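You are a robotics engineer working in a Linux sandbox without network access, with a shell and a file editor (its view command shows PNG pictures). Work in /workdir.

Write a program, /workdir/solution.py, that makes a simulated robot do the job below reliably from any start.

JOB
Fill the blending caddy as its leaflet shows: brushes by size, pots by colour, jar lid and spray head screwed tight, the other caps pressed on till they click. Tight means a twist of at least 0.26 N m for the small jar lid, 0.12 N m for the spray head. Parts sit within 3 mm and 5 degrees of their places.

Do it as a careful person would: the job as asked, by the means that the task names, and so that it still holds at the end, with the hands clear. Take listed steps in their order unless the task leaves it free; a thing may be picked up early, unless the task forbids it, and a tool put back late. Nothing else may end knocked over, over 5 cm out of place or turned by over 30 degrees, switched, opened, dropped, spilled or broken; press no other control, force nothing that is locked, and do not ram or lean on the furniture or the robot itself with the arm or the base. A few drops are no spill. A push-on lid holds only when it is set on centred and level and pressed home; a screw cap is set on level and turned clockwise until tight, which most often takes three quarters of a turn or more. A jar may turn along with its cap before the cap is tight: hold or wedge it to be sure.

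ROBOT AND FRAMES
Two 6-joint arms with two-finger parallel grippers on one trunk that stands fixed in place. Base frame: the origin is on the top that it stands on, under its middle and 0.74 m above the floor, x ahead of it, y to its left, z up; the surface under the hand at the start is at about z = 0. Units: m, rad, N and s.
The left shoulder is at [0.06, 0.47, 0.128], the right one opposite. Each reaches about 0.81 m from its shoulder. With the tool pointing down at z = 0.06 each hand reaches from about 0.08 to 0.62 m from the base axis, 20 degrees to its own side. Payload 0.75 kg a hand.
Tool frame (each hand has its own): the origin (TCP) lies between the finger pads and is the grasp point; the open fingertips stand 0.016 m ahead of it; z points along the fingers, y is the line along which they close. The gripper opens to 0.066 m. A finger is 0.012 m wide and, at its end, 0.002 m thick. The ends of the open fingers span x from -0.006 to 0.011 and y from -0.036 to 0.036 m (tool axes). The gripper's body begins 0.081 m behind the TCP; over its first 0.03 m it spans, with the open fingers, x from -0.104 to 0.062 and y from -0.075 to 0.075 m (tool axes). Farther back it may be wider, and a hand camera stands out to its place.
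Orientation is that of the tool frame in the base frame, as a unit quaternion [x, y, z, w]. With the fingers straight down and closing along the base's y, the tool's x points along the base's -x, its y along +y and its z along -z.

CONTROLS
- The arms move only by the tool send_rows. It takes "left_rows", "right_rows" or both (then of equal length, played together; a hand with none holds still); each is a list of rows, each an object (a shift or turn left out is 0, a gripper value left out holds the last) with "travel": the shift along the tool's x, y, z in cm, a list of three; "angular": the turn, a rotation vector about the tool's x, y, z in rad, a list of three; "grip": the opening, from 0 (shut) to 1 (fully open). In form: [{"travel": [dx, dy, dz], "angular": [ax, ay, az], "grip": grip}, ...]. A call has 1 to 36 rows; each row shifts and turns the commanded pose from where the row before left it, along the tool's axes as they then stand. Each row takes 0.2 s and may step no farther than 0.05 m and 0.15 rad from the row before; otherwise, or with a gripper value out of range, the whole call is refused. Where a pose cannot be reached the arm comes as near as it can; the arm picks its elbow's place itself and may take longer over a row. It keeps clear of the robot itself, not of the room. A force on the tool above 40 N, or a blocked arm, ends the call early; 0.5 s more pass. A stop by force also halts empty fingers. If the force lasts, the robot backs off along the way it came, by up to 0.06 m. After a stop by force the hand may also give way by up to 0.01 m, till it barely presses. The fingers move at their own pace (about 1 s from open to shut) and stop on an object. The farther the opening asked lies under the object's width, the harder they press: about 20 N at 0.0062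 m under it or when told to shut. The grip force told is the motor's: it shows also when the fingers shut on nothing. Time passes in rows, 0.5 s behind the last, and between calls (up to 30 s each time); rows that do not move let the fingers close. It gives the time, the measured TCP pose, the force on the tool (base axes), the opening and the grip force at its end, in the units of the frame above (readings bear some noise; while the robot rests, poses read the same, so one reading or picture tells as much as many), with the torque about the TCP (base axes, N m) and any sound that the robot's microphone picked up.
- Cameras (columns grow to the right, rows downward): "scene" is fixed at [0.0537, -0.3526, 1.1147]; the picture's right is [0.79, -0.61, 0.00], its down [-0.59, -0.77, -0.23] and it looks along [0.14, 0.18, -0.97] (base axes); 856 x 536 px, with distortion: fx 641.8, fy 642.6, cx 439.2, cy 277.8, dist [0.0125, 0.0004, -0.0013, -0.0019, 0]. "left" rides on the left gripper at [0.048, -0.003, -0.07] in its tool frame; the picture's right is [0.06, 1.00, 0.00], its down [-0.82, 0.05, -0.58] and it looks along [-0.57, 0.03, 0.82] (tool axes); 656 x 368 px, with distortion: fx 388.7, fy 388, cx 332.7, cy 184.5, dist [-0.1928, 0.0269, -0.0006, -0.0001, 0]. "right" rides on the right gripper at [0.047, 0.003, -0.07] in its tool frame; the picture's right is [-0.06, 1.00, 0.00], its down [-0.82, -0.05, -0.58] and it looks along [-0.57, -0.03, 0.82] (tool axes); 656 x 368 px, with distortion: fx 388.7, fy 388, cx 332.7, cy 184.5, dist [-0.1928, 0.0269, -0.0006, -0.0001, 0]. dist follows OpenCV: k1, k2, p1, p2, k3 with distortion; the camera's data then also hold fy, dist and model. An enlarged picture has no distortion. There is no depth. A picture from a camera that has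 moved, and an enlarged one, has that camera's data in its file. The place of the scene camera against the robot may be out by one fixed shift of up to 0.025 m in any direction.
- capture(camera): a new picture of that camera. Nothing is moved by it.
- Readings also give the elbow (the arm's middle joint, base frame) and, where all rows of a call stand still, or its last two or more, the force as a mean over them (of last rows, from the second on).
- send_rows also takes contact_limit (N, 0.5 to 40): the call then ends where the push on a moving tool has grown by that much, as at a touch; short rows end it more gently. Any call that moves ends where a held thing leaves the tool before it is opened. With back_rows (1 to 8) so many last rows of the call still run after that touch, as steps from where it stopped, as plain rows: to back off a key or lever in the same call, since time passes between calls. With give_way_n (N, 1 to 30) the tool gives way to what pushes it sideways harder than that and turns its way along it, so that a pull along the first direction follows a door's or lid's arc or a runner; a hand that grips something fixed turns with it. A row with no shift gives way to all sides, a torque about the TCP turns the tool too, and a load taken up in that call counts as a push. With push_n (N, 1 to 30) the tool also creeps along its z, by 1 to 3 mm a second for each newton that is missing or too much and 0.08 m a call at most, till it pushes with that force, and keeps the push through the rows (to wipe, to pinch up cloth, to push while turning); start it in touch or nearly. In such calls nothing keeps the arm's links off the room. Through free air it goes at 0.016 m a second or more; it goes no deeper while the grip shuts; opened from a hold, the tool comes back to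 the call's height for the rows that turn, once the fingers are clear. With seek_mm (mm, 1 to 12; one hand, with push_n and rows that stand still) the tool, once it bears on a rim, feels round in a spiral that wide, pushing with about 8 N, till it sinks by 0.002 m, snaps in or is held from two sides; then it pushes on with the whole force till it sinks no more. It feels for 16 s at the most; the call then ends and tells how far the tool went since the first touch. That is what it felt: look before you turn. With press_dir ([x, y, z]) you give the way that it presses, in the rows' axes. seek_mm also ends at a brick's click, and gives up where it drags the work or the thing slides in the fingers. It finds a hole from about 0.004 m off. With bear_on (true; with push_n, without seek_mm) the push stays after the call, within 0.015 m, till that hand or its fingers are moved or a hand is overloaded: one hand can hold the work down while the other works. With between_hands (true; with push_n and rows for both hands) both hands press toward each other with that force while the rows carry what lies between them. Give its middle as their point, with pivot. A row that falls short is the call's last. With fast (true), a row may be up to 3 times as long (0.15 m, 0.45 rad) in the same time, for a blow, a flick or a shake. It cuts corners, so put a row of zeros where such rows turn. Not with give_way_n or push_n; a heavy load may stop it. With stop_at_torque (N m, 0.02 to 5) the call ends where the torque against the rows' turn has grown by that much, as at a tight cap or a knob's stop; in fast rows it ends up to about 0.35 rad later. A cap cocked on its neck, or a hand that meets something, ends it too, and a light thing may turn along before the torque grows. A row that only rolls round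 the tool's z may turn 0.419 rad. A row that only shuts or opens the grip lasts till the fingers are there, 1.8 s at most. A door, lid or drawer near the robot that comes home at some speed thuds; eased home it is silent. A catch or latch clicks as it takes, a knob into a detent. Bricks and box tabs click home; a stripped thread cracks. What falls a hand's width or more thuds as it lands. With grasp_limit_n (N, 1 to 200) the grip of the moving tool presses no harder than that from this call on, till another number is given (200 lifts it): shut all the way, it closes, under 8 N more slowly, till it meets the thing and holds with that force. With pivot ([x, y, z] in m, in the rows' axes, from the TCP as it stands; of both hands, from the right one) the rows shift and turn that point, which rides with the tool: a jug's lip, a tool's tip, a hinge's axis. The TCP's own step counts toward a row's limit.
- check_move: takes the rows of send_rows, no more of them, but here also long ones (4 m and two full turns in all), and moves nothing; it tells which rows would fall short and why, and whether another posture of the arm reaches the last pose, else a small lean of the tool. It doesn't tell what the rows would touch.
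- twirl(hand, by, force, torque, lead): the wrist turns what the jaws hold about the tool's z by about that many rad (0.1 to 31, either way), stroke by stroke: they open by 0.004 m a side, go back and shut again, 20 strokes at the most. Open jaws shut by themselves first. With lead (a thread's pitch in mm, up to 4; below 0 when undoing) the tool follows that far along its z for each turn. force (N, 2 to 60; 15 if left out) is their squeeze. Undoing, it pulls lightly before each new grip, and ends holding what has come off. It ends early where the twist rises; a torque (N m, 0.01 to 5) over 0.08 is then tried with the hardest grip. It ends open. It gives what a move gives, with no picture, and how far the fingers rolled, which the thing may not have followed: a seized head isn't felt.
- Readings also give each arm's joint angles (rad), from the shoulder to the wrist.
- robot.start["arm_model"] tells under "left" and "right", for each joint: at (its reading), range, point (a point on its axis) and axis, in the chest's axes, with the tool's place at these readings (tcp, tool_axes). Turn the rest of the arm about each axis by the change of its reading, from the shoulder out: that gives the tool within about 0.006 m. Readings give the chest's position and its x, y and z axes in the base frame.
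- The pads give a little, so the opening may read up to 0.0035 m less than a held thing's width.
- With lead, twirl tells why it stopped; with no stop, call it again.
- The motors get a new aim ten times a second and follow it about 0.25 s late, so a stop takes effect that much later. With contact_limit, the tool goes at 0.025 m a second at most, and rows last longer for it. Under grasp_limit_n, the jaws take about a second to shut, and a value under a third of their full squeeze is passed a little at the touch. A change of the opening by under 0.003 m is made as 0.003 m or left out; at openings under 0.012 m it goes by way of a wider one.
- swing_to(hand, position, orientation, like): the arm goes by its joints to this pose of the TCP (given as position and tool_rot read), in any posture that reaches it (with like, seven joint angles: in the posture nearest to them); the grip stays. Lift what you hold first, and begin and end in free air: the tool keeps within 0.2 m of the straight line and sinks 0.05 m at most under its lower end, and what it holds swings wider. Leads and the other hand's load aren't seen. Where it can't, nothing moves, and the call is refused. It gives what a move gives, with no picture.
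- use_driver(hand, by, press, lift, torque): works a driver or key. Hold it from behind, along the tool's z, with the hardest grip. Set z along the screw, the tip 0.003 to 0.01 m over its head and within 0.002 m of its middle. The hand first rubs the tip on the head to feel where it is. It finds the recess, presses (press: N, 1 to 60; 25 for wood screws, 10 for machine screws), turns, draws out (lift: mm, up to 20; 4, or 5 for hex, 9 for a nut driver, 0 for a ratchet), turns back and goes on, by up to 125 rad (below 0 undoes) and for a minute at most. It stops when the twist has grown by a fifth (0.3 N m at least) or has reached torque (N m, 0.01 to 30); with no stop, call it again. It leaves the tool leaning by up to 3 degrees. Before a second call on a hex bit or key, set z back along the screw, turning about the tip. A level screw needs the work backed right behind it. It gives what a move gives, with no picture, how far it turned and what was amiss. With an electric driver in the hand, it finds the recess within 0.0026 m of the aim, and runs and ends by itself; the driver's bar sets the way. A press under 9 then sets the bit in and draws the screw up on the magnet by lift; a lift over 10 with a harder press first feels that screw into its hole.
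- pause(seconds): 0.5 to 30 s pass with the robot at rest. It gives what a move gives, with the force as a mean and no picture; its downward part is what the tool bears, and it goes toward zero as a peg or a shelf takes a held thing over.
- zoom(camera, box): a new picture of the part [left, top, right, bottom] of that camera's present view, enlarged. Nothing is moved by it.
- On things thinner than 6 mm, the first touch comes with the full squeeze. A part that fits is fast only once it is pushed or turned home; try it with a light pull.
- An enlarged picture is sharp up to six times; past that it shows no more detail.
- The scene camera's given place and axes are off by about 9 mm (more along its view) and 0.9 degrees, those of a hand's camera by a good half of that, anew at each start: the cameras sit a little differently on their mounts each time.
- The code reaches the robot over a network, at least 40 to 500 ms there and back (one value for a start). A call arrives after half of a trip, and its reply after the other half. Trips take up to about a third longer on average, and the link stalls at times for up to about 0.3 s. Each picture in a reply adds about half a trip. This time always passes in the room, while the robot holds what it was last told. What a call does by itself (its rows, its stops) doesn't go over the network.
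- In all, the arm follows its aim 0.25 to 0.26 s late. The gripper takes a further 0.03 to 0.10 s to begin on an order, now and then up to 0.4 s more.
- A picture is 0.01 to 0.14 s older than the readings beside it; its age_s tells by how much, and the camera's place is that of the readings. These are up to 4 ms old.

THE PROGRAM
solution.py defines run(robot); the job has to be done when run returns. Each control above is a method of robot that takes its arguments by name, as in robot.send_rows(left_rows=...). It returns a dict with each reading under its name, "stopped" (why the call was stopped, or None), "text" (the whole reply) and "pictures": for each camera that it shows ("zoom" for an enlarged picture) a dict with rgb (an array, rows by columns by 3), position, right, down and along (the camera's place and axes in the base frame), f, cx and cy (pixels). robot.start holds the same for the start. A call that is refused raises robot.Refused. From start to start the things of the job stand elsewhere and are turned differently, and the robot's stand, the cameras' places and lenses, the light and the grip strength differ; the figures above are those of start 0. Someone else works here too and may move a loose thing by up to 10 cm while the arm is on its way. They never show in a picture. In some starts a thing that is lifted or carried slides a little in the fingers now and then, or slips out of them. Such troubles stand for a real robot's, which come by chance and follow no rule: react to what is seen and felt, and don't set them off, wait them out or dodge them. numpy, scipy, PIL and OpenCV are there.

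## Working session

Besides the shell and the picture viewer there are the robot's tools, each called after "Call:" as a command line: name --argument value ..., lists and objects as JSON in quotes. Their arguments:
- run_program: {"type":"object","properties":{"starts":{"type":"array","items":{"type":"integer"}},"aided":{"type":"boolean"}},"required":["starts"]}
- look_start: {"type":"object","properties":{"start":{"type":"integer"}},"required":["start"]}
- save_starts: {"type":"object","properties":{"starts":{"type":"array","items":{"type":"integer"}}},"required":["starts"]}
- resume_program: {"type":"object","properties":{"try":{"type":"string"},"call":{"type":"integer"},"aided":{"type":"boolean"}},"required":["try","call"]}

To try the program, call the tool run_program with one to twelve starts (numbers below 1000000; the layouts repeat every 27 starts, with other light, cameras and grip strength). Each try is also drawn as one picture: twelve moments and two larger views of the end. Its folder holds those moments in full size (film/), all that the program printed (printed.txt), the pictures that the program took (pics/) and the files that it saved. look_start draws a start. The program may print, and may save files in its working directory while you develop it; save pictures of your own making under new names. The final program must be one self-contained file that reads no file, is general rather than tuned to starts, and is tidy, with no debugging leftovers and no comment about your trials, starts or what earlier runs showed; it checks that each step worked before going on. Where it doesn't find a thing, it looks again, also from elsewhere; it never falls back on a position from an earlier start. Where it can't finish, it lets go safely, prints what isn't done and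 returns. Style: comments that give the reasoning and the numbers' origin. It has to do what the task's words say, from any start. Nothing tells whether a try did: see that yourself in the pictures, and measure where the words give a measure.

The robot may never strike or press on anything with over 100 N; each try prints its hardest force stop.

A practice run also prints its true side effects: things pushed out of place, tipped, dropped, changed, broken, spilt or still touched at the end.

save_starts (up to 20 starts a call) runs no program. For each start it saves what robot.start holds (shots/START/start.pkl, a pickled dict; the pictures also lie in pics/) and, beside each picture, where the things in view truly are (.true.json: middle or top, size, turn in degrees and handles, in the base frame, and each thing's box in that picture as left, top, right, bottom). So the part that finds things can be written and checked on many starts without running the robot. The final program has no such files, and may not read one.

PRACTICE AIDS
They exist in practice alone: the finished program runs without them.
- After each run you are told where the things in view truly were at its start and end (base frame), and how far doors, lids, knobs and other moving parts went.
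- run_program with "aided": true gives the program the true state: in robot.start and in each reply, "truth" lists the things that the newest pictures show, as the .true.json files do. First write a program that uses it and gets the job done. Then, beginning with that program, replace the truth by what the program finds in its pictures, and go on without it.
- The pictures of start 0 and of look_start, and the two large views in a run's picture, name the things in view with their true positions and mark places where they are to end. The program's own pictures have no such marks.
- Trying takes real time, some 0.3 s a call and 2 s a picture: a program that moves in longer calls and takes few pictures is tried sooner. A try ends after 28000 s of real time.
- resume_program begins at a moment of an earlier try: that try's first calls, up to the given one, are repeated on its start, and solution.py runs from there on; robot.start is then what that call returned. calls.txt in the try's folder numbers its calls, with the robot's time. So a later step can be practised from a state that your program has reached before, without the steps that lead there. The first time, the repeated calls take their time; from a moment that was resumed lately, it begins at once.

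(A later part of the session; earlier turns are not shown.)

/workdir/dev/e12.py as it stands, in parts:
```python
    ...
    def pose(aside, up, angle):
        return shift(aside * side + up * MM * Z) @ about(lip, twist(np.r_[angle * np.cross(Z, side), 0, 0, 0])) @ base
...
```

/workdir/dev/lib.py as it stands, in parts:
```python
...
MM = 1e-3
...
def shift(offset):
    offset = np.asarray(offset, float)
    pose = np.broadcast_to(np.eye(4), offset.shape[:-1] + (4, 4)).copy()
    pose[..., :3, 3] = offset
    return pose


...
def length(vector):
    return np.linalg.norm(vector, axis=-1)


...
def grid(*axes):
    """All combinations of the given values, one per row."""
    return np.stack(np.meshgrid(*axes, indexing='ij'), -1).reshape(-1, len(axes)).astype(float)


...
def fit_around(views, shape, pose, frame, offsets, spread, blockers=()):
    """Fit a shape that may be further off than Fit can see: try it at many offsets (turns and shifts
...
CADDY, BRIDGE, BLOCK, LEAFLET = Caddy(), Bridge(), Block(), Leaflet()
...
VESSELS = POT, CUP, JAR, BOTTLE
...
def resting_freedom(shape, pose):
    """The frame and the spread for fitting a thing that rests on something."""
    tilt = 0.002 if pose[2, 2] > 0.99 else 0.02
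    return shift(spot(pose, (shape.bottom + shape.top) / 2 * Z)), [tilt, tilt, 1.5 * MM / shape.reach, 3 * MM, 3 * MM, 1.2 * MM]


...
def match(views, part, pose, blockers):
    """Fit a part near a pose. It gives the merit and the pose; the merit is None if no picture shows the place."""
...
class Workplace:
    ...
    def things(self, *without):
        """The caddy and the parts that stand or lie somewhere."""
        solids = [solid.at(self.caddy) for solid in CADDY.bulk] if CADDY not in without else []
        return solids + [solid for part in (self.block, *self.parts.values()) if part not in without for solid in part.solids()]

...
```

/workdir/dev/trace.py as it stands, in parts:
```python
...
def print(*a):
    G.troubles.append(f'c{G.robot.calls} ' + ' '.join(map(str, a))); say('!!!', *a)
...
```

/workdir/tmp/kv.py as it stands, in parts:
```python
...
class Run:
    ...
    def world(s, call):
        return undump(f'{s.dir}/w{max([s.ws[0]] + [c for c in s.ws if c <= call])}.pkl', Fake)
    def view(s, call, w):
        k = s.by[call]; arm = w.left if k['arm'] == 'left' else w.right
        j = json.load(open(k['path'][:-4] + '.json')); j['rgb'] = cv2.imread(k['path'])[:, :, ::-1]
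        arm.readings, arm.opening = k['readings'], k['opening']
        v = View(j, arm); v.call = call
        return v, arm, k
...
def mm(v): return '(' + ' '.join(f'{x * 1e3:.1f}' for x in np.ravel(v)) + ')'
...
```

```bash
cd /workdir; cat tmp/mont.py; R=runs/062_start210; ls $R/pics | grep -E '^(148[0-9]|149|15[01])' | grep png | tr '\n' ' '; python3 tmp/mont.py tmp/m.png 3 520 $R/c1483_lost.jpg $R/c1515_part.jpg $R/c1523_held.jpg $R/c1524_held.jpg $R/c1612_seated.jpg
```

```text
import sys,cv2,numpy as np
def mont(files,out,cols=2,w=None):
    ims=[cv2.imread(f) if isinstance(f,str) else f for f in files]
    if w: ims=[cv2.resize(i,(w,int(i.shape[0]*w/i.shape[1])),interpolation=cv2.INTER_AREA if w<i.shape[1] else cv2.INTER_CUBIC) for i in ims]
    H=max(i.shape[0] for i in ims);W=max(i.shape[1] for i in ims)
    rows=(len(ims)+cols-1)//cols
    a=np.zeros((rows*H,cols*W,3),np.uint8)
    for k,i in enumerate(ims):
        i=i.copy()
        if isinstance(files[k],str): cv2.putText(i,files[k].split('/')[-1][:-4],(3,14),0,0.5,(0,255,255),1)
        a[k//cols*H:k//cols*H+i.shape[0],k%cols*W:k%cols*W+i.shape[1]]=i
    cv2.imwrite(out,a)
if __name__=='__main__':
    mont(sys.argv[4:],sys.argv[1],int(sys.argv[2]),int(sys.argv[3]) or None)
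1480_zoom.png 1482_right.png 1483_zoom.png 1485_right.png 1486_zoom.png 1488_right.png 1489_zoom.png 1492_right.png 1493_zoom.png 1496_left.png 1504_left.png 1517_right.png 
```

View /workdir/tmp/m.png

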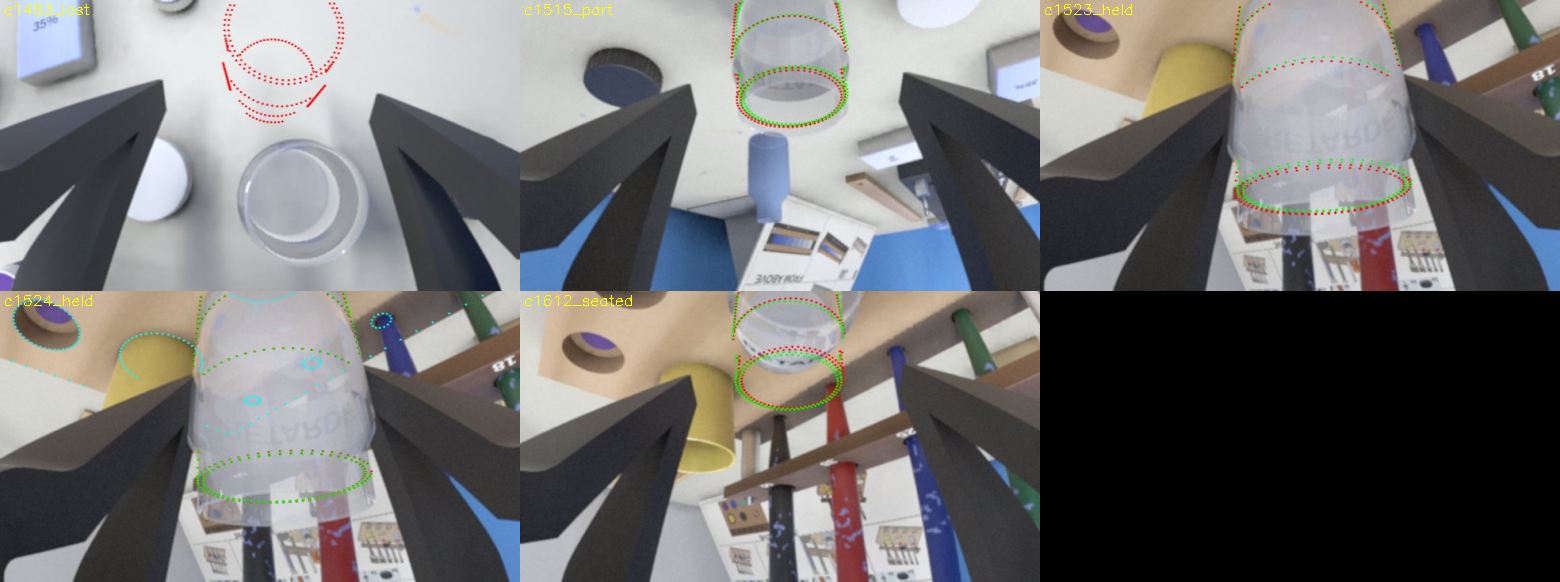

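```bash
cd /workdir; cat src/65_relief.py; sed -n '/^class Fit/,/^class Plan/p' src/30_view.py
```

```text
class Relief:
    """What some pictures agree on, level by level over a piece of the table.

    Redrawn on the level that it lies on, an edge falls at the same place in all pictures, and on
    any other level it is smeared out. So a shape is where its edges meet edges on their own levels.
    """

    STEP, LEVEL, MARGIN = 2.5 * MM, 6 * MM, 72    # the margin, in cells, holds half the caddy
    DIRECTIONS = 8
    ONE = 4000    # pictures are kept as whole numbers, to save memory

    def __init__(self, views, low, high):
        self.views, self.plan = views, Plan(low, high, self.STEP)
        self.levels, self.sheets = {}, []
        for view in views:
            # Out to 50 degrees from plumb, in cells fine enough for the dip tube.
            reach = 1.2 * view.eye[2]
            fine = Plan(view.eye[:2] - reach, view.eye[:2] + reach, self.STEP / 2)
            image, seen = fine.redraw(view, 0)
            cosine, sine, seen = edge_directions(image, seen, 0.6)
            weight = np.maximum(1 - (length(fine.cells - view.eye[:2]) / reach) ** 2, 0) * 0.3 / view.eye[2]
            sheet = cv2.GaussianBlur((np.dstack([cosine, sine, seen]) * weight[..., None]).astype(np.float32), (0, 0), 1)
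            j, i, columns, rows = cv2.boundingRect(np.uint8(sheet[..., 2] > 0))
            if rows:
                self.sheets.append((view.eye, fine.cells[i, j].copy(), np.int16(sheet[i:i + rows, j:j + columns] * self.ONE)))

    def fused(self, height):
        """The edge directions that the pictures agree on at a height."""
        total = np.zeros(self.plan.shape + (3,), np.float32)
        for eye, low, sheet in self.sheets:
            # From one level to another, a picture only grows or shrinks about the camera's foot.
            scale = eye[2] / (eye[2] - height)
            corner = (eye[:2] + scale * (self.plan.low - eye[:2]) - low) / (self.STEP / 2)
            warp = np.c_[np.eye(2) * scale * 2, corner[::-1]]
            total += cv2.warpAffine(sheet, warp, self.plan.shape[::-1], flags=cv2.INTER_LINEAR | cv2.WARP_INVERSE_MAP)
        return total[..., :2] / (total[..., 2:] + 0.3 * self.ONE)

    def level(self, index):
        """For each direction, how much of an edge runs that way in each cell, in hundredths."""
        if index not in self.levels:
            angles = 2 * np.pi * np.arange(self.DIRECTIONS) / self.DIRECTIONS
            ways = -np.stack([np.cos(angles), np.sin(angles)]).astype(np.float32)
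            layers = np.moveaxis(np.int16(np.rint(self.fused(index * self.LEVEL) @ ways * 100)), 2, 0)
            self.levels[index] = np.pad(layers, [(0, 0), (self.MARGIN,) * 2, (self.MARGIN,) * 2])
        return self.levels[index]

    def votes(self, shape, attitude, window):
        """For each cell of a window (first column and row, and how many), how well the edges of a
        shape match if it is there."""
        edges = shape.edges(spot(inverse(attitude), Z))
        points, along = moved(attitude, edges.points), edges.along @ attitude[:3, :3].T
        level = np.flatnonzero(abs(along[:, 2]) < 0.6)
        level = level[np.linspace(0, len(level) - 1, min(len(level), 70)).astype(int)]
        cells = np.rint(points[level] / [self.STEP, self.STEP, self.LEVEL]).astype(int)
        cells[:, :2] += np.array(window[1::-1]) + self.MARGIN
        ways = np.rint(heading(along[level]) / np.pi * self.DIRECTIONS).astype(int) % self.DIRECTIONS
        total = np.zeros(window[:1:-1], np.int16)
        for (i, j, index), way in zip(cells, ways):
            total += self.level(index)[way, i:i + total.shape[0], j:j + total.shape[1]]
        return total / np.float32(100 * len(level))

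    def guesses(self, shape, attitudes, allowed, count):
        """The best matching poses of a shape in the allowed cells, with their votes."""
        if not allowed.any():
            return []
        j, i, columns, rows = window = cv2.boundingRect(np.uint8(allowed))
        best, which = np.zeros((rows, columns), np.float32), np.zeros((rows, columns), int)
        for index, attitude in enumerate(attitudes):
            votes = self.votes(shape, attitude, window)
            which[votes > best] = index
            best = np.maximum(best, votes)
        best *= allowed[i:i + rows, j:j + columns] & (best == cv2.dilate(best, np.ones((9, 9), np.uint8)))
        return [(best[a, b], shift([*self.plan.cells[i + a, j + b], 0]) @ attitudes[which[a, b]])
                for a, b in zip(*np.unravel_index(np.argsort(-best, None)[:count], best.shape)) if best[a, b] > 0]

    def beside(self, solids, height, margin=3 * MM):
        """The cells that lie outside some solids at a height."""
        cells = np.dstack([self.plan.cells, np.full(self.plan.shape, height)])
        return np.all([solid.distance(cells) > margin for solid in solids], 0)

    def wall(self, beyond):
        """The y of the wall's foot: the clearest long edge beyond some y, or that y if there is none."""
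        ahead = self.level(0)[0, self.MARGIN:-self.MARGIN, self.MARGIN:-self.MARGIN].mean(0)
        ys = self.plan.cells[0, :, 1]
        return ys[np.argmax(ahead * (ys < beyond))] if np.any(ahead[ys < beyond] > 14) else beyond

    def clutter(self, known):
        """Points on the outlines of low things other than the known ones. Stains are shorter than 20 mm."""
        edges = np.max([length(self.fused(index * self.LEVEL)) for index in range(3)], 0) > 0.3
        edges &= self.beside(known, 5 * MM, 12 * MM)
        _, labels, boxes, _ = cv2.connectedComponentsWithStats(np.uint8(edges))
        return self.plan.cells[edges & (boxes[:, 2:4].max(1) * self.STEP > 0.019)[labels]]


def corners_of(shape, pose):
    return moved(pose, np.vstack([solid.corners for solid in shape.bulk]))


def best_views(views, shape, pose, count):
    """The pictures that show the most of a shape, and from nearest."""
    corners = corners_of(shape, pose)
    shown = np.array([np.mean(view.shows(view.pixels(corners)[0])) for view in views])
    worth = shown ** 2 / length(np.array([view.eye for view in views]) - corners.mean(0))
    return [views[index] for index in np.argsort(-worth)[:count] if shown[index] > 0.4]


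def resting_freedom(shape, pose):
    """The frame and the spread for fitting a thing that rests on something."""
    tilt = 0.002 if pose[2, 2] > 0.99 else 0.02
    return shift(spot(pose, (shape.bottom + shape.top) / 2 * Z)), [tilt, tilt, 1.5 * MM / shape.reach, 3 * MM, 3 * MM, 1.2 * MM]


def patch_colours(views, patch, poses, blockers):
    """For each pose, the colours that pictures show on a patch, which are clipped, and how well they show it."""
    points, facing = moved(poses, patch[0]), patch[1] @ np.swapaxes(poses[..., :3, :3], -1, -2)
    values, colours, shown = [], [], []
    for view in views:
        pixels = view.pixels(points)[0]
        values.append(sample(view.rgb, pixels))
        colours.append(np.log(values[-1] / view.arm.white + 0.03))
        shown.append((view.shows(pixels) & ~hidden(points, view.eye, blockers))
                     * np.clip(np.sum(unit(view.eye - points) * facing, -1) / 0.3 - 0.4, 0, 1))
    return np.concatenate(colours, -2), np.concatenate(values, -2) > CLIPPED, np.concatenate(shown, -1)


def likeness(views, part, poses, blockers=(), unseen=0.5):
    """From 1 down to 0, how well the colours suit a part at each pose; unseen is what a patch
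    counts that no picture shows. Hue varies far less than brightness."""
    total = 1
    for patch, colour in zip(part.shape.patches, part.colours):
        colours, clipped, shown = patch_colours(views, patch, poses, blockers)
        off = colours - colour
        off += clipped * np.minimum(off.max(-1, keepdims=True) - off, 0.3)    # they may be that much brighter
        hues = 0.06 + 0.25 * colour.std() + 0.03 * abs(colour.mean())    # strong and dark colours vary more
        suits = 1 / (1 + (off.mean(-1) / 0.6) ** 2 + (off.std(-1) / hues) ** 2)
        total = total * (np.sum(suits * shown, -1) + 2 * unseen) / (np.sum(shown, -1) + 2)
    return total


def merit_of(fit, views, part, unseen=0.5):
    """The share of a part's edges that are there, times the likeness of its colours. It is 0.3 to
    0.9 for the part itself, and as a rule under 0.25 for anything but another of the parts."""
    return fit.share * likeness(views, part, fit.pose, fit.blockers, unseen) ** (1 / len(part.colours))


def match(views, part, pose, blockers):
    """Fit a part near a pose. It gives the merit and the pose; the merit is None if no picture shows the place."""
    near = best_views(views, part.shape, pose, 12)
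    if not near:
        return None, pose
    frame, spread = resting_freedom(part.shape, pose)
    fit = Fit(near[:4], part.shape, pose, spread, (7, 4, 3, 2), blockers, frame)
    return merit_of(fit, near, part), fit.pose


def likeliest(views, part, guesses):
    """The three poses for a part that votes and colours speak most for."""
    shape, ranked = part.shape, []
    for votes, pose in guesses:
        near = best_views(views, shape, pose, 12)
        if near:
            suits = likeness(near, part, pose @ shape.doubles)
            ranked.append((votes * suits.max(), pose @ shape.doubles[suits.argmax()]))
    return [pose for _, pose in sorted(ranked, key=lambda one: -one[0])[:3]]


def overlap(solids, others):
    """Whether the middle of one of some solids lies in one of the others, or the other way round."""
    return any(a.distance(b.pose[:3, 3]) < 0 or b.distance(a.pose[:3, 3]) < 0 for a in solids for b in others)


def bristle_end(view, shape, top):
    """Seen from above, the bristles end in a strip of even tan, 2 mm wide, between their streaked sides.
    It gives how clearly that shows near a point (0.35 to 0.75), the strip's heading and its middle."""
    plan = Plan(top[:2] - shape.radius - 0.016, top[:2] + shape.radius + 0.016, 0.15 * MM)
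    image, shown = plan.redraw(view, top[2])
    red, _, blue = np.moveaxis(np.log(image + 10), 2, 0)
    streaks = length(np.dstack(np.gradient(cv2.GaussianBlur(red, (0, 0), 0.6))))
    even = np.float32(shown * np.clip((red - blue) / 0.8, 0, 1) / (1 + (streaks / 0.012) ** 2))
    half = int(shape.radius / plan.step) + 2
    cells = np.moveaxis(np.mgrid[-half:half + 1, -half:half + 1], 0, 2) * plan.step

    def strip_at(angle):
        axes = turn(2, angle)[:2, :2]
        out = np.linalg.norm(cells @ axes / [0.97 * shape.radius, 0.9 * MM], 3, -1)
        strip = np.float32(np.clip(6.5 - 6 * out, 0, 1))
        scores = cv2.matchTemplate(even, strip / strip.sum(), cv2.TM_CCORR)
        # Wooden things below are as even, but wider.
        aside = np.rint(axes[:, 1] * 4.5 * MM / plan.step).astype(int)
        scores -= 0.6 * np.maximum(np.roll(scores, aside, (0, 1)), np.roll(scores, -aside, (0, 1)))
        i, j = np.unravel_index(scores.argmax(), scores.shape)
        return scores[i, j], angle, np.r_[plan.cells[i + half, j + half], top[2]]

    _, rough, _ = max(map(strip_at, np.arange(0, 180, 4) * DEG))
    return max(map(strip_at, rough + np.arange(-4, 4.1, 0.5) * DEG))


def find_leaflet(views, low, high):
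    """The pose of a leaflet that faces the robot, with its middle between two y. None if not seen."""
    foot = grid([0.53], np.linspace(low - 0.2, high + 0.2, 15), [0])
    sheet, views = Leaflet(-np.sign(low)), [view for view in views if view.shows(view.pixels(foot)[0]).any()]
    if not views:
        return None
    poses = shift(grid(np.arange(0.44, 0.6, 4 * MM), np.arange(low, high, 4 * MM), [4 * MM])) @ turn(1, LEAFLET.LEAN)
    pose = poses[sum(score_poses(view, sheet.outline, poses, 2) for view in views).argmax()]
    fit = Fit(views, sheet, pose, [0.004, 0.01, 0.01, 4 * MM, 4 * MM, 2 * MM], (7, 4, 3, 2))
    return fit.pose if fit.share > 0.45 and fit.count > 25 else None


class Fit:
    """The pose of a shape that puts its edges on those of some pictures.

    spread says how far the pose may be from the one given: turns about and shifts along the
    axes of a frame, the shape's own if none is given. reaches (pixels) go from coarse to fine.
    A round part may look thicker or thinner than it is by its slack, as the light falls. That
    growth is fitted too, or it would be taken for a shift along the line of sight.
    """

    def __init__(self, views, shape, pose, spread, reaches, blockers=(), frame=None):
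        self.pose, self.growth, self.blockers = pose, 0, blockers
        carry = np.eye(4) if frame is None else inverse(pose) @ frame
        ways = untwist(carry @ twist(np.diag(spread) * 1e-3) @ inverse(carry)) * 1e3
        prior = np.linalg.inv(block_diag(ways.T @ ways, shape.slack ** 2) + 1e-12 * np.eye(7))
        images = [view.smooth(0.7) for view in views]

        def search(reach):
            found = [self.search(view, image, shape, reach) for view, image in zip(views, images)]
            return (np.concatenate(column) for column in zip(*found))

        for reach in reaches:
            slope, offsets, strengths = search(reach)
            drift = np.r_[untwist(inverse(pose) @ self.pose), self.growth]
            step = np.zeros(7)
            for width in np.geomspace(reach, max(reach / 4, 0.5), 6):
                misses = offsets - (slope @ step)[:, None]
                merit = np.tanh(strengths / 0.08) / (1 + (misses / width) ** 2) ** 2
                pick = np.arange(len(merit)), merit.argmax(1)
                # Edges are found to about half a pixel. Their errors are much alike along an edge,
                # so that any number of points counts for no more than 20 a picture.
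                weights = merit[pick] / 0.5 ** 2 / (1 + merit[pick].sum() / (20 * len(views)))
                information = slope.T @ (slope * weights[:, None]) + prior
                step = np.linalg.solve(information, slope.T @ (weights * offsets[pick]) - prior @ drift)
            self.pose, self.growth = self.pose @ twist(step[:6]), self.growth + step[6]
        # A point counts as a hit as far as it lies on a clear edge with no much clearer one beside it.
        _, offsets, strengths = search(5)
        here = np.max(strengths * np.clip(2 - abs(offsets) / 0.8, 0, 1), 1, initial=0)
        self.hits = np.tanh(here / 0.04) * np.minimum(here / (0.6 * strengths[:, 0] + 1e-9), 1)
        self.count = self.hits.sum()
        self.share = self.count / max(len(self.hits), 1)
        self.covariance = np.linalg.inv(information)[:6, :6]

    def search(self, view, image, shape, reach):
        """Look across each edge for the three clearest changes of colour. It tells how each point
        moves across its edge with the pose, and how far off and how clear the changes are."""
        edges = open_edges(view, shape, self.pose, self.blockers)
        outward = unit(edges.points * [1, 1, 0])
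        edges.points = edges.points + self.growth * outward
        pixels, across, visible = edges.seen_from(view, self.pose)
        points, pixels, across = edges.points[visible], pixels[visible], across[visible]
        if not len(points):
            return np.zeros((0, 7)), np.zeros((0, 3)), np.zeros((0, 3))
        gradient = np.stack([np.sum((view.pixels(moved(self.pose, points + 1e-5 * axis))[0] - pixels) * across, 1)
                             for axis in np.eye(3)], 1) / 1e-5
        steps = np.arange(-reach - 1.5, reach + 1.6, 0.5)
        line = pixels[:, None] + steps[:, None] * across[:, None]
        aside = across[:, None, ::-1] * [1, -1]
        colours = sum(sample(image, line + side * aside) for side in (-1.2, 0, 1.2)) / 3
        strength = contrast(colours[:, :-2], colours[:, 2:], edges.sense[visible, None])
        before, peak, after = strength[:, :-2], strength[:, 1:-1], strength[:, 2:]
        offsets = steps[2:-2] + 0.25 * (after - before) / np.maximum(2 * peak - before - after, 1e-6)
        floor = np.maximum(0.018, 0.2 * strength.max(1, keepdims=True))
        peak = np.where((peak >= before) & (peak > after) & (peak > floor), peak, 0)
        best = np.argsort(-peak, 1)[:, :3]
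        strengths = np.take_along_axis(peak, best, 1)
        slope = np.c_[np.cross(points, gradient), gradient, np.sum(gradient * outward[visible], 1)]
        return slope, np.take_along_axis(offsets, best, 1) * (strengths > 0), strengths


def fit_around(views, shape, pose, frame, offsets, spread, blockers=()):
    """Fit a shape that may be further off than Fit can see: try it at many offsets (turns and shifts
    in a frame) and refine the likeliest. Another pose has to match clearly better than the given one."""
    poses = frame @ twist(offsets) @ inverse(frame) @ pose
    ends = moved(poses, np.array([shape.bottom * Z, shape.top * Z, 0.02 * X]))
    scores = sum(score_poses(view, open_edges(view, shape, pose, blockers), poses, 3, 0.5) for view in views)
    costs = 0.1 * length(offsets / (abs(offsets).max(0) + 1e-9))    # small offsets are the likelier ones
    scores -= 2 * abs(scores.max()) * costs
    best = Fit(views, shape, pose, spread, (10, 6, 4, 3, 2), blockers=blockers, frame=frame)
    least, bar = best.count + 2, best.share + 0.1
    for _ in range(3):
        index = scores.argmax()
        scores[length(ends - ends[index]).max(1) < 4 * MM] = -np.inf
        fit = Fit(views, shape, poses[index], 2 * np.array(spread), (6, 4, 3, 2), blockers=blockers, frame=frame)
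        if fit.count > least and fit.share - costs[index] > bar:
            best, bar = fit, fit.share - costs[index]
    return best


class Plan:
```

```bash
cd /workdir; sed -n '/^class Part/,$p' src/40_shapes.py; grep -n "class Brush" -A62 src/40_shapes.py
```

```text
class Part:
    """A part and its seat in the caddy's frame. gates are the heights over the seat at which it
    has to pass into a hole or over a rim. Once in, it comes to rest no higher than rest."""

    def __init__(self, name, shape, place=(0, 0), height=0, gates=(), rest=3.5, vessel=None, tight=0, snaps=False, bar=0.2):
        self.name, self.shape, self.colours = name, shape, np.array(COLOURS[name])
        self.seat = shift([place[0], place[1], height])
        self.gates, self.rest = np.array(gates) * MM, rest * MM
        self.vessel = vessel    # the name of what it still has to be screwed on
        self.tight = tight      # the twist that it still has to be given (N m)
        self.snaps = snaps      # whether it still has to click
        self.pose = None        # where it was last, unless it is in a hand
        self.lost = True        # whether it has to be looked for
        self.seated = False
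        self.askew = False      # whether it leans or is turned too far in its seat
        self.bar = bar          # the merit that a close look has to find for it to count as there

    def solids(self):
        return [] if self.pose is None else [solid.at(self.pose) for solid in self.shape.bulk]

    def join(self, vessel):
        """Once its thread has taken, a cap and its vessel are one part."""
        self.name, self.shape, self.vessel = 'closed ' + vessel.name, CAPPED[self.shape], None
        self.colours = np.vstack([self.colours, vessel.colours])
        self.seat, self.gates, self.rest = vessel.seat, vessel.gates, vessel.rest


def leaflet_parts():
    """All parts, in the order of the leaflet's steps."""
    holes, floor = CADDY.HOLES, CADDY.FLOOR
    colours = ['purple', 'blue', 'teal', 'white']
    parts = [Part('bridge', BRIDGE, CADDY.POSTS.mean(0), CADDY.SHOULDER, [15.5], bar=0.3)]
    parts += [Part(colour + ' brush', shape, holes[colour + ' brush'], floor, [72, 13.6], 7)
              for colour, shape in BRUSHES.items()]
    parts += [Part(name, shape, holes[name], floor, [13.6]) for name, shape in (('cup', CUP), ('jar', JAR), ('bottle', BOTTLE))]
    parts += [Part('jar lid', JAR_LID, holes['jar'], 65.4 * MM, [8.6], 5.5, 'jar', 0.26),
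              Part('spray head', SPRAY_HEAD, holes['bottle'], 69 * MM, [65, 17], 6.5, 'bottle', 0.12),
              Part('overcap', OVERCAP, holes['bottle'], 90.6 * MM, [26, 11], 5.5, snaps=True)]
    parts += [Part(colour + ' pot', POT, holes[colour + ' pot'], floor, [13.6]) for colour in colours]
    parts += [Part(colour + ' lid', POT_LID, holes[colour + ' pot'], 47.3 * MM, [8.7], 5.5, snaps=True) for colour in colours]
    return {part.name: part for part in parts}
171:class Brush(Turned):
172-    """From the tip of the handle up to the bristles, with its flat along x."""
173-
174-    spins, graze = np.array([0, np.pi]), 0
175-    rests = Turned.rests[:0]    # flat on the table it is hard to get at
176-    # Let go in its hole in the bridge, it drops into its seat, or leans there with its tip on the caddy's top.
177-    stands = np.array([np.eye(4)] + [shift(14 * MM * Z) @ about(53 * MM * Z, twist(np.r_[tilt * DEG * side, 0, 0, 0]))
178-                                     for tilt in range(7, 20, 2) for side in circle(36)])
179-
180-    def __init__(self, handle, neck, head, long):
181-        outline = [(2, 0), (3, 3), (handle, 57), (handle, 110), (neck, 152, min(neck, 0.85 * handle)),
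182-                   (0.96 * head, 173, 3.5), (0.96 * head, 188, 3), (head, long, 1.5)]
183-        # Held on the round part of the handle, between the two rails of its rack.
184-        grips = holds([112], [-75, -65, -55, 55, 65, 75], np.arange(0, 180, 10))
185-        super().__init__(outline, [(2, 0), (3, 3), (neck, 152), (0.96 * head, 188), (head, long)], [(grips, 2 * handle)], 3,
186-                         tinted=(40, 140))
187-        self.patches.append(self.wall_patch(190, long - 2))
188-        self.doubles = np.vstack([shift(np.arange(-45, 46, 3)[:, None] * MM * Z) @ about(self.top / 2 * Z, turn(1, flip))
189-                                  for flip in (0, np.pi)])
190-        # On its rack; on the table, half off the rack or across other brushes.
191-        self.attitudes, *self.falls = (yaws(2) @ self.lying(*how) for how in ((19.5, 1.5), (7.5, 0), (15, 7), (31, 0)))
192-        self.rescues = [(grips @ shift(-3 * MM * Z), 2 * handle * MM)]    # by the very fingertips
193-
194-    def leaning(self, lean):
195-        """Its pose in its seat if its top is off by so much. In the bridge, 67 mm up, it has 1.3 mm of play."""
196-        play = unit(lean) * min(length(lean), 1.3 * MM)
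197-        return shift(play) @ about(67 * MM * Z, swing(Z, lean - play + (self.top - 67 * MM) * Z))
198-
199-
200-class Vessel(Turned):
201-    """If it has fallen on its side, it is taken at a slant, so that it can be stood up."""
202-
203-    def __init__(self, *sizes, **more):
204-        super().__init__(*sizes, **more)
205-        poses, width = self.holds[0]
206-        self.falls = np.split(yaws(6) @ self.lying(self.radius / MM), 2)
207-        self.rescues = [(holds([spot(poses[0], PAD)[2] / MM], ANY_WAY[9:15]), width)]
208-
209-
210-class Capped(Vessel):
211-    """A vessel with its screw cap on at a height, held by the cap."""
212-
213-    def __init__(self, vessel, cap, height):
214-        lower = [row for row in vessel.outline / MM if row[1] < height]
215-        upper = [row + height * Y for row in cap.outline / MM if row[1] >= 0]
216-        upper = upper[np.argmax([row[0] for row in upper]):]
217-        rings = [ring for ring in vessel.rings / MM if ring[1] < height]
218-        rings += [ring + [0, height] for ring in cap.rings / MM if ring[1] >= 0]
219-        super().__init__(lower + [[lower[-1][0], height]] + upper, rings,
220-                         [(shift(height * MM * Z) @ poses, width / MM) for poses, width in cap.holds[:1]])
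221-        self.height, self.foot = height * MM, 2 * vessel.radius
222-        self.patches = [(points + self.height * Z, facing) for points, facing in cap.patches] + vessel.patches
223-
224-
225-class Squeezed:
226-    """A thin-walled part as it looks between the fingers: narrower along its y by a factor."""
227-
228-    def __init__(self, shape, factor):
229-        self.shape, self.scale = shape, np.array([1, factor, 1])
230-        self.bottom, self.top, self.slack = shape.bottom, shape.top, shape.slack
231-
232-    def edges(self, eye):
233-        edges = self.shape.edges(eye / self.scale)
```

```bash
cd /workdir; cat tmp/kv.py; ls runs/062_start210/*.pkl | tr '\n' ' '; sed -n '/^def score_poses/,/^class Fit/p' src/30_view.py
```

```text
import sys, os, glob, json, pickle, re
sys.path.insert(0,'/workdir/dev')
from lib import *
class Fake:
    class Refused(Exception): pass
class Run:
    def __init__(s, run):
        s.dir = f'/workdir/runs/{run}'
        s.ws = sorted(int(re.findall(r'w(\d+)\.pkl', p)[0]) for p in glob.glob(s.dir + '/w*.pkl'))
        s.kept = pickle.load(open(s.dir + '/kept.pkl', 'rb'))
        pics = sorted((p for p in glob.glob(s.dir + '/pics/*.png') if 'scene' not in p), key=lambda p: int(os.path.basename(p).split('_')[0]))
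        for k, p in zip(s.kept[::-1], pics[::-1]): k['path'] = p
        s.by = {k['call']: k for k in s.kept}
    def world(s, call):
        return undump(f'{s.dir}/w{max([s.ws[0]] + [c for c in s.ws if c <= call])}.pkl', Fake)
    def view(s, call, w):
        k = s.by[call]; arm = w.left if k['arm'] == 'left' else w.right
        j = json.load(open(k['path'][:-4] + '.json')); j['rgb'] = cv2.imread(k['path'])[:, :, ::-1]
        arm.readings, arm.opening = k['readings'], k['opening']
        v = View(j, arm); v.call = call
        return v, arm, k
def save_im(name, ims, cols=2):
    ims = list(ims); ims += [0 * ims[0]] * (-len(ims) % cols)
    cv2.imwrite(name, np.vstack([np.hstack(ims[i:i + cols]) for i in range(0, len(ims), cols)])[:, :, ::-1])
def mm(v): return '(' + ' '.join(f'{x * 1e3:.1f}' for x in np.ravel(v)) + ')'
def dg(v): return '(' + ' '.join(f'{x / DEG:.1f}' for x in np.ravel(v)) + ')'
runs/062_start210/end.pkl runs/062_start210/kept.pkl runs/062_start210/w1025.pkl runs/062_start210/w116.pkl runs/062_start210/w1284.pkl runs/062_start210/w1302.pkl runs/062_start210/w1340.pkl runs/062_start210/w1360.pkl runs/062_start210/w1394.pkl runs/062_start210/w1429.pkl runs/062_start210/w148.pkl runs/062_start210/w1480.pkl runs/062_start210/w1512.pkl runs/062_start210/w186.pkl runs/062_start210/w248.pkl runs/062_start210/w312.pkl runs/062_start210/w374.pkl runs/062_start210/w435.pkl runs/062_start210/w498.pkl runs/062_start210/w513.pkl runs/062_start210/w534.pkl runs/062_start210/w555.pkl runs/062_start210/w747.pkl runs/062_start210/w783.pkl runs/062_start210/w802.pkl runs/062_start210/w826.pkl runs/062_start210/w845.pkl runs/062_start210/w864.pkl runs/062_start210/w903.pkl runs/062_start210/w92.pkl runs/062_start210/w926.pkl runs/062_start210/w947.pkl runs/062_start210/w968.pkl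 runs/062_start210/w989.pkl def score_poses(view, edges, poses, blur, toll=0):
    """For each pose, how many of the edge points lie on an edge of the picture. With a toll on each
    point in view, a pose gains nothing by merely bringing more of them into the picture."""
    image = view.smooth(blur)
    scores = []
    for first in range(0, len(poses), 1000):
        pixels, across, visible = edges.seen_from(view, poses[first:first + 1000])
        strength = contrast(sample(image, pixels - blur * across), sample(image, pixels + blur * across),
                            edges.sense)
        scores.append(np.sum((np.tanh(strength / 0.1) - toll) * visible, 1))
    return np.concatenate(scores)


class Fit:
```

```bash
cd /workdir; cat > tmp/z1.py <<'E'
from kv import *
import time
def sp(w, view, part, pose, zs):
    shape = part.shape
    frame, spread = resting_freedom(shape, pose)
    slides = np.arange(-12, 13, 1.5) * MM
    yaws = [0] if pose[2, 2] > 0.99 and shape is not BRIDGE else slides[::2] / shape.reach
    fit = fit_around([view], shape, pose, frame, grid([0], [0], yaws, slides, slides, zs), spread, w.things(part))
    return fit
rng=np.random.default_rng(0)
for run in sys.argv[1:]:
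    R=Run(run); log=open(R.dir+'/log.txt').read().split('\n')
    for i,l in enumerate(log):
        m=re.match(r'c(\d+) t\d+  take (.*) (left|right) lean',l)
        if not m or int(m[1]) not in R.ws or 'brush' in m[2] or 'sight' not in log[i+1]: continue
        w=R.world(int(m[1])); part=w.parts.get(m[2])
        if part is None or part.pose[2,2]<.99 or part.shape not in (*VESSELS,): continue
        c=int(log[i+1].split()[0][1:]); v,arm,k=R.view(c,w)
        f0=sp(w,v,part,part.pose,[0]); f1=sp(w,v,part,part.pose,np.array([-3,0,3])*MM)
        out=f'{run[9:]} c{c} {m[2]:11s} z0 {part.pose[2,3]*1e3:.1f} old {f0.share:.2f} z {f0.pose[2,3]*1e3:.1f} new {f1.share:.2f} {mm((f1.pose-f0.pose)[:3,3])} |'
        for dz in (-4,4):
            p=shift(dz*MM*Z)@f1.pose
            a=sp(w,v,part,p,[0]); b=sp(w,v,part,p,np.array([-3,0,3])*MM)
            out+=f' {dz}: {a.share:.2f} {length((a.pose-f1.pose)[:3,3])*1e3:.1f} / {b.share:.2f} {length((b.pose-f1.pose)[:3,3])*1e3:.1f}'
        print(out,flush=True)
E
cd tmp; OMP_NUM_THREADS=1 python3 z1.py 062_start210 062_start191 062_start196 062_start203 062_start207
```

```text
210 c1432 cup         z0 0.8 old 0.79 z -0.1 new 0.79 (0.0 0.0 0.0) | -4: 0.79 2.2 / 0.79 2.2 4: 0.79 1.6 / 0.79 1.6
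210 c1515 jar         z0 -3.8 old 0.38 z 0.5 new 0.19 (-0.9 -0.4 -5.6) | -4: 0.18 4.3 / 0.18 4.3 4: 0.38 5.6 / 0.38 5.6
191 c796 cup         z0 -0.0 old 0.00 z -0.0 new 0.00 (0.0 0.0 0.0) | -4: 0.00 4.0 / 0.00 4.0 4: 0.00 4.0 / 0.00 4.0
191 c827 jar         z0 -0.4 old 0.00 z -0.4 new 0.00 (0.0 0.0 0.0) | -4: 0.00 4.0 / 0.00 4.0 4: 0.00 4.0 / 0.00 4.0
191 c856 bottle      z0 1.0 old 0.00 z 1.0 new 0.00 (0.0 0.0 0.0) | -4: 0.00 4.0 / 0.00 4.0 4: 0.00 4.0 / 0.00 4.0
191 c1709 purple pot  z0 -0.6 old 0.00 z -0.6 new 0.00 (0.0 0.0 0.0) | -4: 0.00 4.0 / 0.00 4.0 4: 0.00 4.0 / 0.00 4.0
191 c1740 blue pot    z0 -0.5 old 0.00 z -0.5 new 0.00 (0.0 0.0 0.0) | -4: 0.00 4.0 / 0.00 4.0 4: 0.00 4.0 / 0.00 4.0
191 c1772 teal pot    z0 -0.4 old 0.00 z -0.4 new 0.00 (0.0 0.0 0.0) | -4: 0.00 4.0 / 0.00 4.0 4: 0.00 4.0 / 0.00 4.0
191 c1802 white pot   z0 0.4 old 0.00 z 0.4 new 0.00 (0.0 0.0 0.0) | -4: 0.00 4.0 / 0.00 4.0 4: 0.00 4.0 / 0.00 4.0
196 c515 cup         z0 0.6 old 0.00 z 0.6 new 0.00 (0.0 0.0 0.0) | -4: 0.00 4.0 / 0.00 4.0 4: 0.00 4.0 / 0.00 4.0
196 c602 jar         z0 -2.2 old 0.00 z -2.2 new 0.00 (0.0 0.0 0.0) | -4: 0.00 4.0 / 0.00 4.0 4: 0.00 4.0 / 0.00 4.0
196 c631 bottle      z0 1.2 old 0.00 z 1.2 new 0.00 (0.0 0.0 0.0) | -4: 0.00 4.0 / 0.00 4.0 4: 0.00 4.0 / 0.00 4.0
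196 c1437 purple pot  z0 -0.2 old 0.00 z -0.2 new 0.00 (0.0 0.0 0.0) | -4: 0.00 4.0 / 0.00 4.0 4: 0.00 4.0 / 0.00 4.0
196 c1467 blue pot    z0 -0.1 old 0.00 z -0.1 new 0.00 (0.0 0.0 0.0) | -4: 0.00 4.0 / 0.00 4.0 4: 0.00 4.0 / 0.00 4.0
196 c1498 teal pot    z0 0.2 old 0.00 z 0.2 new 0.00 (0.0 0.0 0.0) | -4: 0.00 4.0 / 0.00 4.0 4: 0.00 4.0 / 0.00 4.0
196 c1528 white pot   z0 1.1 old 0.00 z 1.1 new 0.00 (0.0 0.0 0.0) | -4: 0.00 4.0 / 0.00 4.0 4: 0.00 4.0 / 0.00 4.0
203 c1019 cup         z0 0.6 old 0.00 z 0.6 new 0.00 (0.0 0.0 0.0) | -4: 0.00 4.0 / 0.00 4.0 4: 0.00 4.0 / 0.00 4.0
203 c1075 jar         z0 0.6 old 0.00 z 0.6 new 0.00 (0.0 0.0 0.0) | -4: 0.00 4.0 / 0.00 4.0 4: 0.00 4.0 / 0.00 4.0
203 c1133 bottle      z0 0.4 old 0.00 z 0.4 new 0.00 (0.0 0.0 0.0) | -4: 0.00 4.0 / 0.00 4.0 4: 0.00 4.0 / 0.00 4.0
203 c1598 purple pot  z0 0.0 old 0.00 z 0.0 new 0.00 (0.0 0.0 0.0) | -4: 0.00 4.0 / 0.00 4.0 4: 0.00 4.0 / 0.00 4.0
203 c1628 blue pot    z0 -0.0 old 0.00 z -0.0 new 0.00 (0.0 0.0 0.0) | -4: 0.00 4.0 / 0.00 4.0 4: 0.00 4.0 / 0.00 4.0
203 c1657 teal pot    z0 0.2 old 0.00 z 0.2 new 0.00 (0.0 0.0 0.0) | -4: 0.00 4.0 / 0.00 4.0 4: 0.00 4.0 / 0.00 4.0
203 c1687 white pot   z0 0.5 old 0.00 z 0.5 new 0.00 (0.0 0.0 0.0) | -4: 0.00 4.0 / 0.00 4.0 4: 0.00 4.0 / 0.00 4.0
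207 c1042 cup         z0 -0.3 old 0.00 z -0.3 new 0.00 (0.0 0.0 0.0) | -4: 0.00 4.0 / 0.00 4.0 4: 0.00 4.0 / 0.00 4.0
207 c1105 jar         z0 -0.1 old 0.00 z -0.1 new 0.00 (0.0 0.0 0.0) | -4: 0.00 4.0 / 0.00 4.0 4: 0.00 4.0 / 0.00 4.0
207 c1135 bottle      z0 0.3 old 0.00 z 0.3 new 0.00 (0.0 0.0 0.0) | -4: 0.00 4.0 / 0.00 4.0 4: 0.00 4.0 / 0.00 4.0
207 c1646 purple pot  z0 -0.3 old 0.00 z -0.3 new 0.00 (0.0 0.0 0.0) | -4: 0.00 4.0 / 0.00 4.0 4: 0.00 4.0 / 0.00 4.0
207 c1675 blue pot    z0 0.3 old 0.00 z 0.3 new 0.00 (0.0 0.0 0.0) | -4: 0.00 4.0 / 0.00 4.0 4: 0.00 4.0 / 0.00 4.0
207 c1704 teal pot    z0 -0.1 old 0.00 z -0.1 new 0.00 (0.0 0.0 0.0) | -4: 0.00 4.0 / 0.00 4.0 4: 0.00 4.0 / 0.00 4.0
207 c1735 white pot   z0 0.6 old 0.00 z 0.6 new 0.00 (0.0 0.0 0.0) | -4: 0.00 4.0 / 0.00 4.0 4: 0.00 4.0 / 0.00 4.0
```

```bash
cd /workdir/tmp; sed -i "s/if 'scene' not in p)/if 'scene' not in p and 'zoom' not in p)/" kv.py; OMP_NUM_THREADS=1 python3 z1.py 062_start210 062_start191 062_start196 062_start203 062_start207 062_start199 062_start200 062_start204 | grep -v ' pot '
```

```text
210 c1432 cup         z0 0.8 old 0.79 z -0.1 new 0.79 (0.0 0.0 0.0) | -4: 0.79 2.2 / 0.79 2.2 4: 0.79 1.6 / 0.79 1.6
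210 c1515 jar         z0 -3.8 old 0.38 z 0.5 new 0.19 (-0.9 -0.4 -5.6) | -4: 0.18 4.3 / 0.18 4.3 4: 0.38 5.6 / 0.38 5.6
191 c796 cup         z0 -0.0 old 0.81 z 0.0 new 0.81 (0.0 0.0 0.0) | -4: 0.81 1.7 / 0.81 1.7 4: 0.80 1.9 / 0.80 1.9
191 c827 jar         z0 -0.4 old 0.56 z -0.5 new 0.56 (0.0 0.0 0.0) | -4: 0.57 1.4 / 0.57 1.4 4: 0.52 1.1 / 0.52 1.1
191 c856 bottle      z0 1.0 old 0.71 z -0.3 new 0.71 (0.0 0.0 0.0) | -4: 0.75 3.2 / 0.75 3.2 4: 0.72 1.6 / 0.72 1.6
196 c515 cup         z0 0.6 old 0.84 z -0.6 new 0.84 (0.0 0.0 0.0) | -4: 0.84 1.9 / 0.84 1.9 4: 0.84 1.2 / 0.84 1.2
196 c602 jar         z0 -2.2 old 0.34 z -3.1 new 0.34 (0.0 0.0 0.0) | -4: 0.33 3.9 / 0.33 3.9 4: 0.36 2.3 / 0.36 2.3
196 c631 bottle      z0 1.2 old 0.72 z -0.1 new 0.72 (0.0 0.0 0.0) | -4: 0.74 2.6 / 0.74 2.6 4: 0.72 0.9 / 0.72 0.9
203 c1019 cup         z0 0.6 old 0.81 z -0.2 new 0.81 (0.0 0.0 0.0) | -4: 0.82 2.1 / 0.82 2.1 4: 0.79 1.5 / 0.79 1.5
203 c1075 jar         z0 0.6 old 0.44 z 0.5 new 0.44 (0.0 0.0 0.0) | -4: 0.42 1.8 / 0.42 1.8 4: 0.46 0.8 / 0.46 0.8
203 c1133 bottle      z0 0.4 old 0.71 z -0.1 new 0.71 (0.0 0.0 0.0) | -4: 0.76 2.8 / 0.76 2.8 4: 0.71 0.3 / 0.71 0.3
207 c1042 cup         z0 -0.3 old 0.87 z -0.4 new 0.87 (0.0 0.0 0.0) | -4: 0.87 1.5 / 0.87 1.5 4: 0.86 1.4 / 0.86 1.4
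207 c1105 jar         z0 -0.1 old 0.49 z -0.1 new 0.49 (0.0 0.0 0.0) | -4: 0.52 3.1 / 0.52 3.1 4: 0.46 3.2 / 0.46 3.2
207 c1135 bottle      z0 0.3 old 0.76 z -0.1 new 0.76 (0.0 0.0 0.0) | -4: 0.76 2.9 / 0.76 2.9 4: 0.74 2.5 / 0.74 2.5
199 c96 cup         z0 -0.3 old 0.82 z -0.5 new 0.82 (0.0 0.0 0.0) | -4: 0.85 2.4 / 0.85 2.4 4: 0.82 2.2 / 0.82 2.2
199 c658 cup         z0 0.0 old 0.65 z -0.4 new 0.65 (0.0 0.0 0.0) | -4: 0.65 3.1 / 0.65 3.1 4: 0.65 1.4 / 0.65 1.4
199 c687 jar         z0 0.2 old 0.53 z -0.3 new 0.53 (0.0 0.0 0.0) | -4: 0.52 1.4 / 0.52 1.4 4: 0.49 1.8 / 0.49 1.8
199 c717 bottle      z0 1.0 old 0.71 z -0.3 new 0.71 (0.0 0.0 0.0) | -4: 0.76 3.8 / 0.76 3.8 4: 0.73 1.6 / 0.73 1.6
200 c502 cup         z0 0.4 old 0.84 z -0.3 new 0.84 (0.0 0.0 0.0) | -4: 0.86 2.6 / 0.86 2.6 4: 0.84 1.8 / 0.84 1.8
200 c557 jar         z0 0.6 old 0.44 z 0.7 new 0.44 (0.0 0.0 0.0) | -4: 0.41 3.6 / 0.41 3.6 4: 0.44 3.2 / 0.44 3.2
200 c586 bottle      z0 1.7 old 0.69 z 1.0 new 0.69 (0.0 0.0 0.0) | -4: 0.81 3.7 / 0.81 3.7 4: 0.67 1.9 / 0.67 1.9
204 c479 cup         z0 0.6 old 0.79 z 0.6 new 0.79 (0.0 0.0 0.0) | -4: 0.78 2.0 / 0.78 2.0 4: 0.77 1.9 / 0.77 1.9
204 c533 jar         z0 -4.0 old 0.30 z -3.2 new 0.30 (0.0 0.0 0.0) | -4: 0.27 4.3 / 0.27 4.3 4: 0.40 3.6 / 0.40 3.6
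204 c564 bottle      z0 2.4 old 0.69 z 0.3 new 0.69 (0.0 0.0 0.0) | -4: 0.74 4.1 / 0.74 4.1 4: 0.70 1.1 / 0.70 1.1
```

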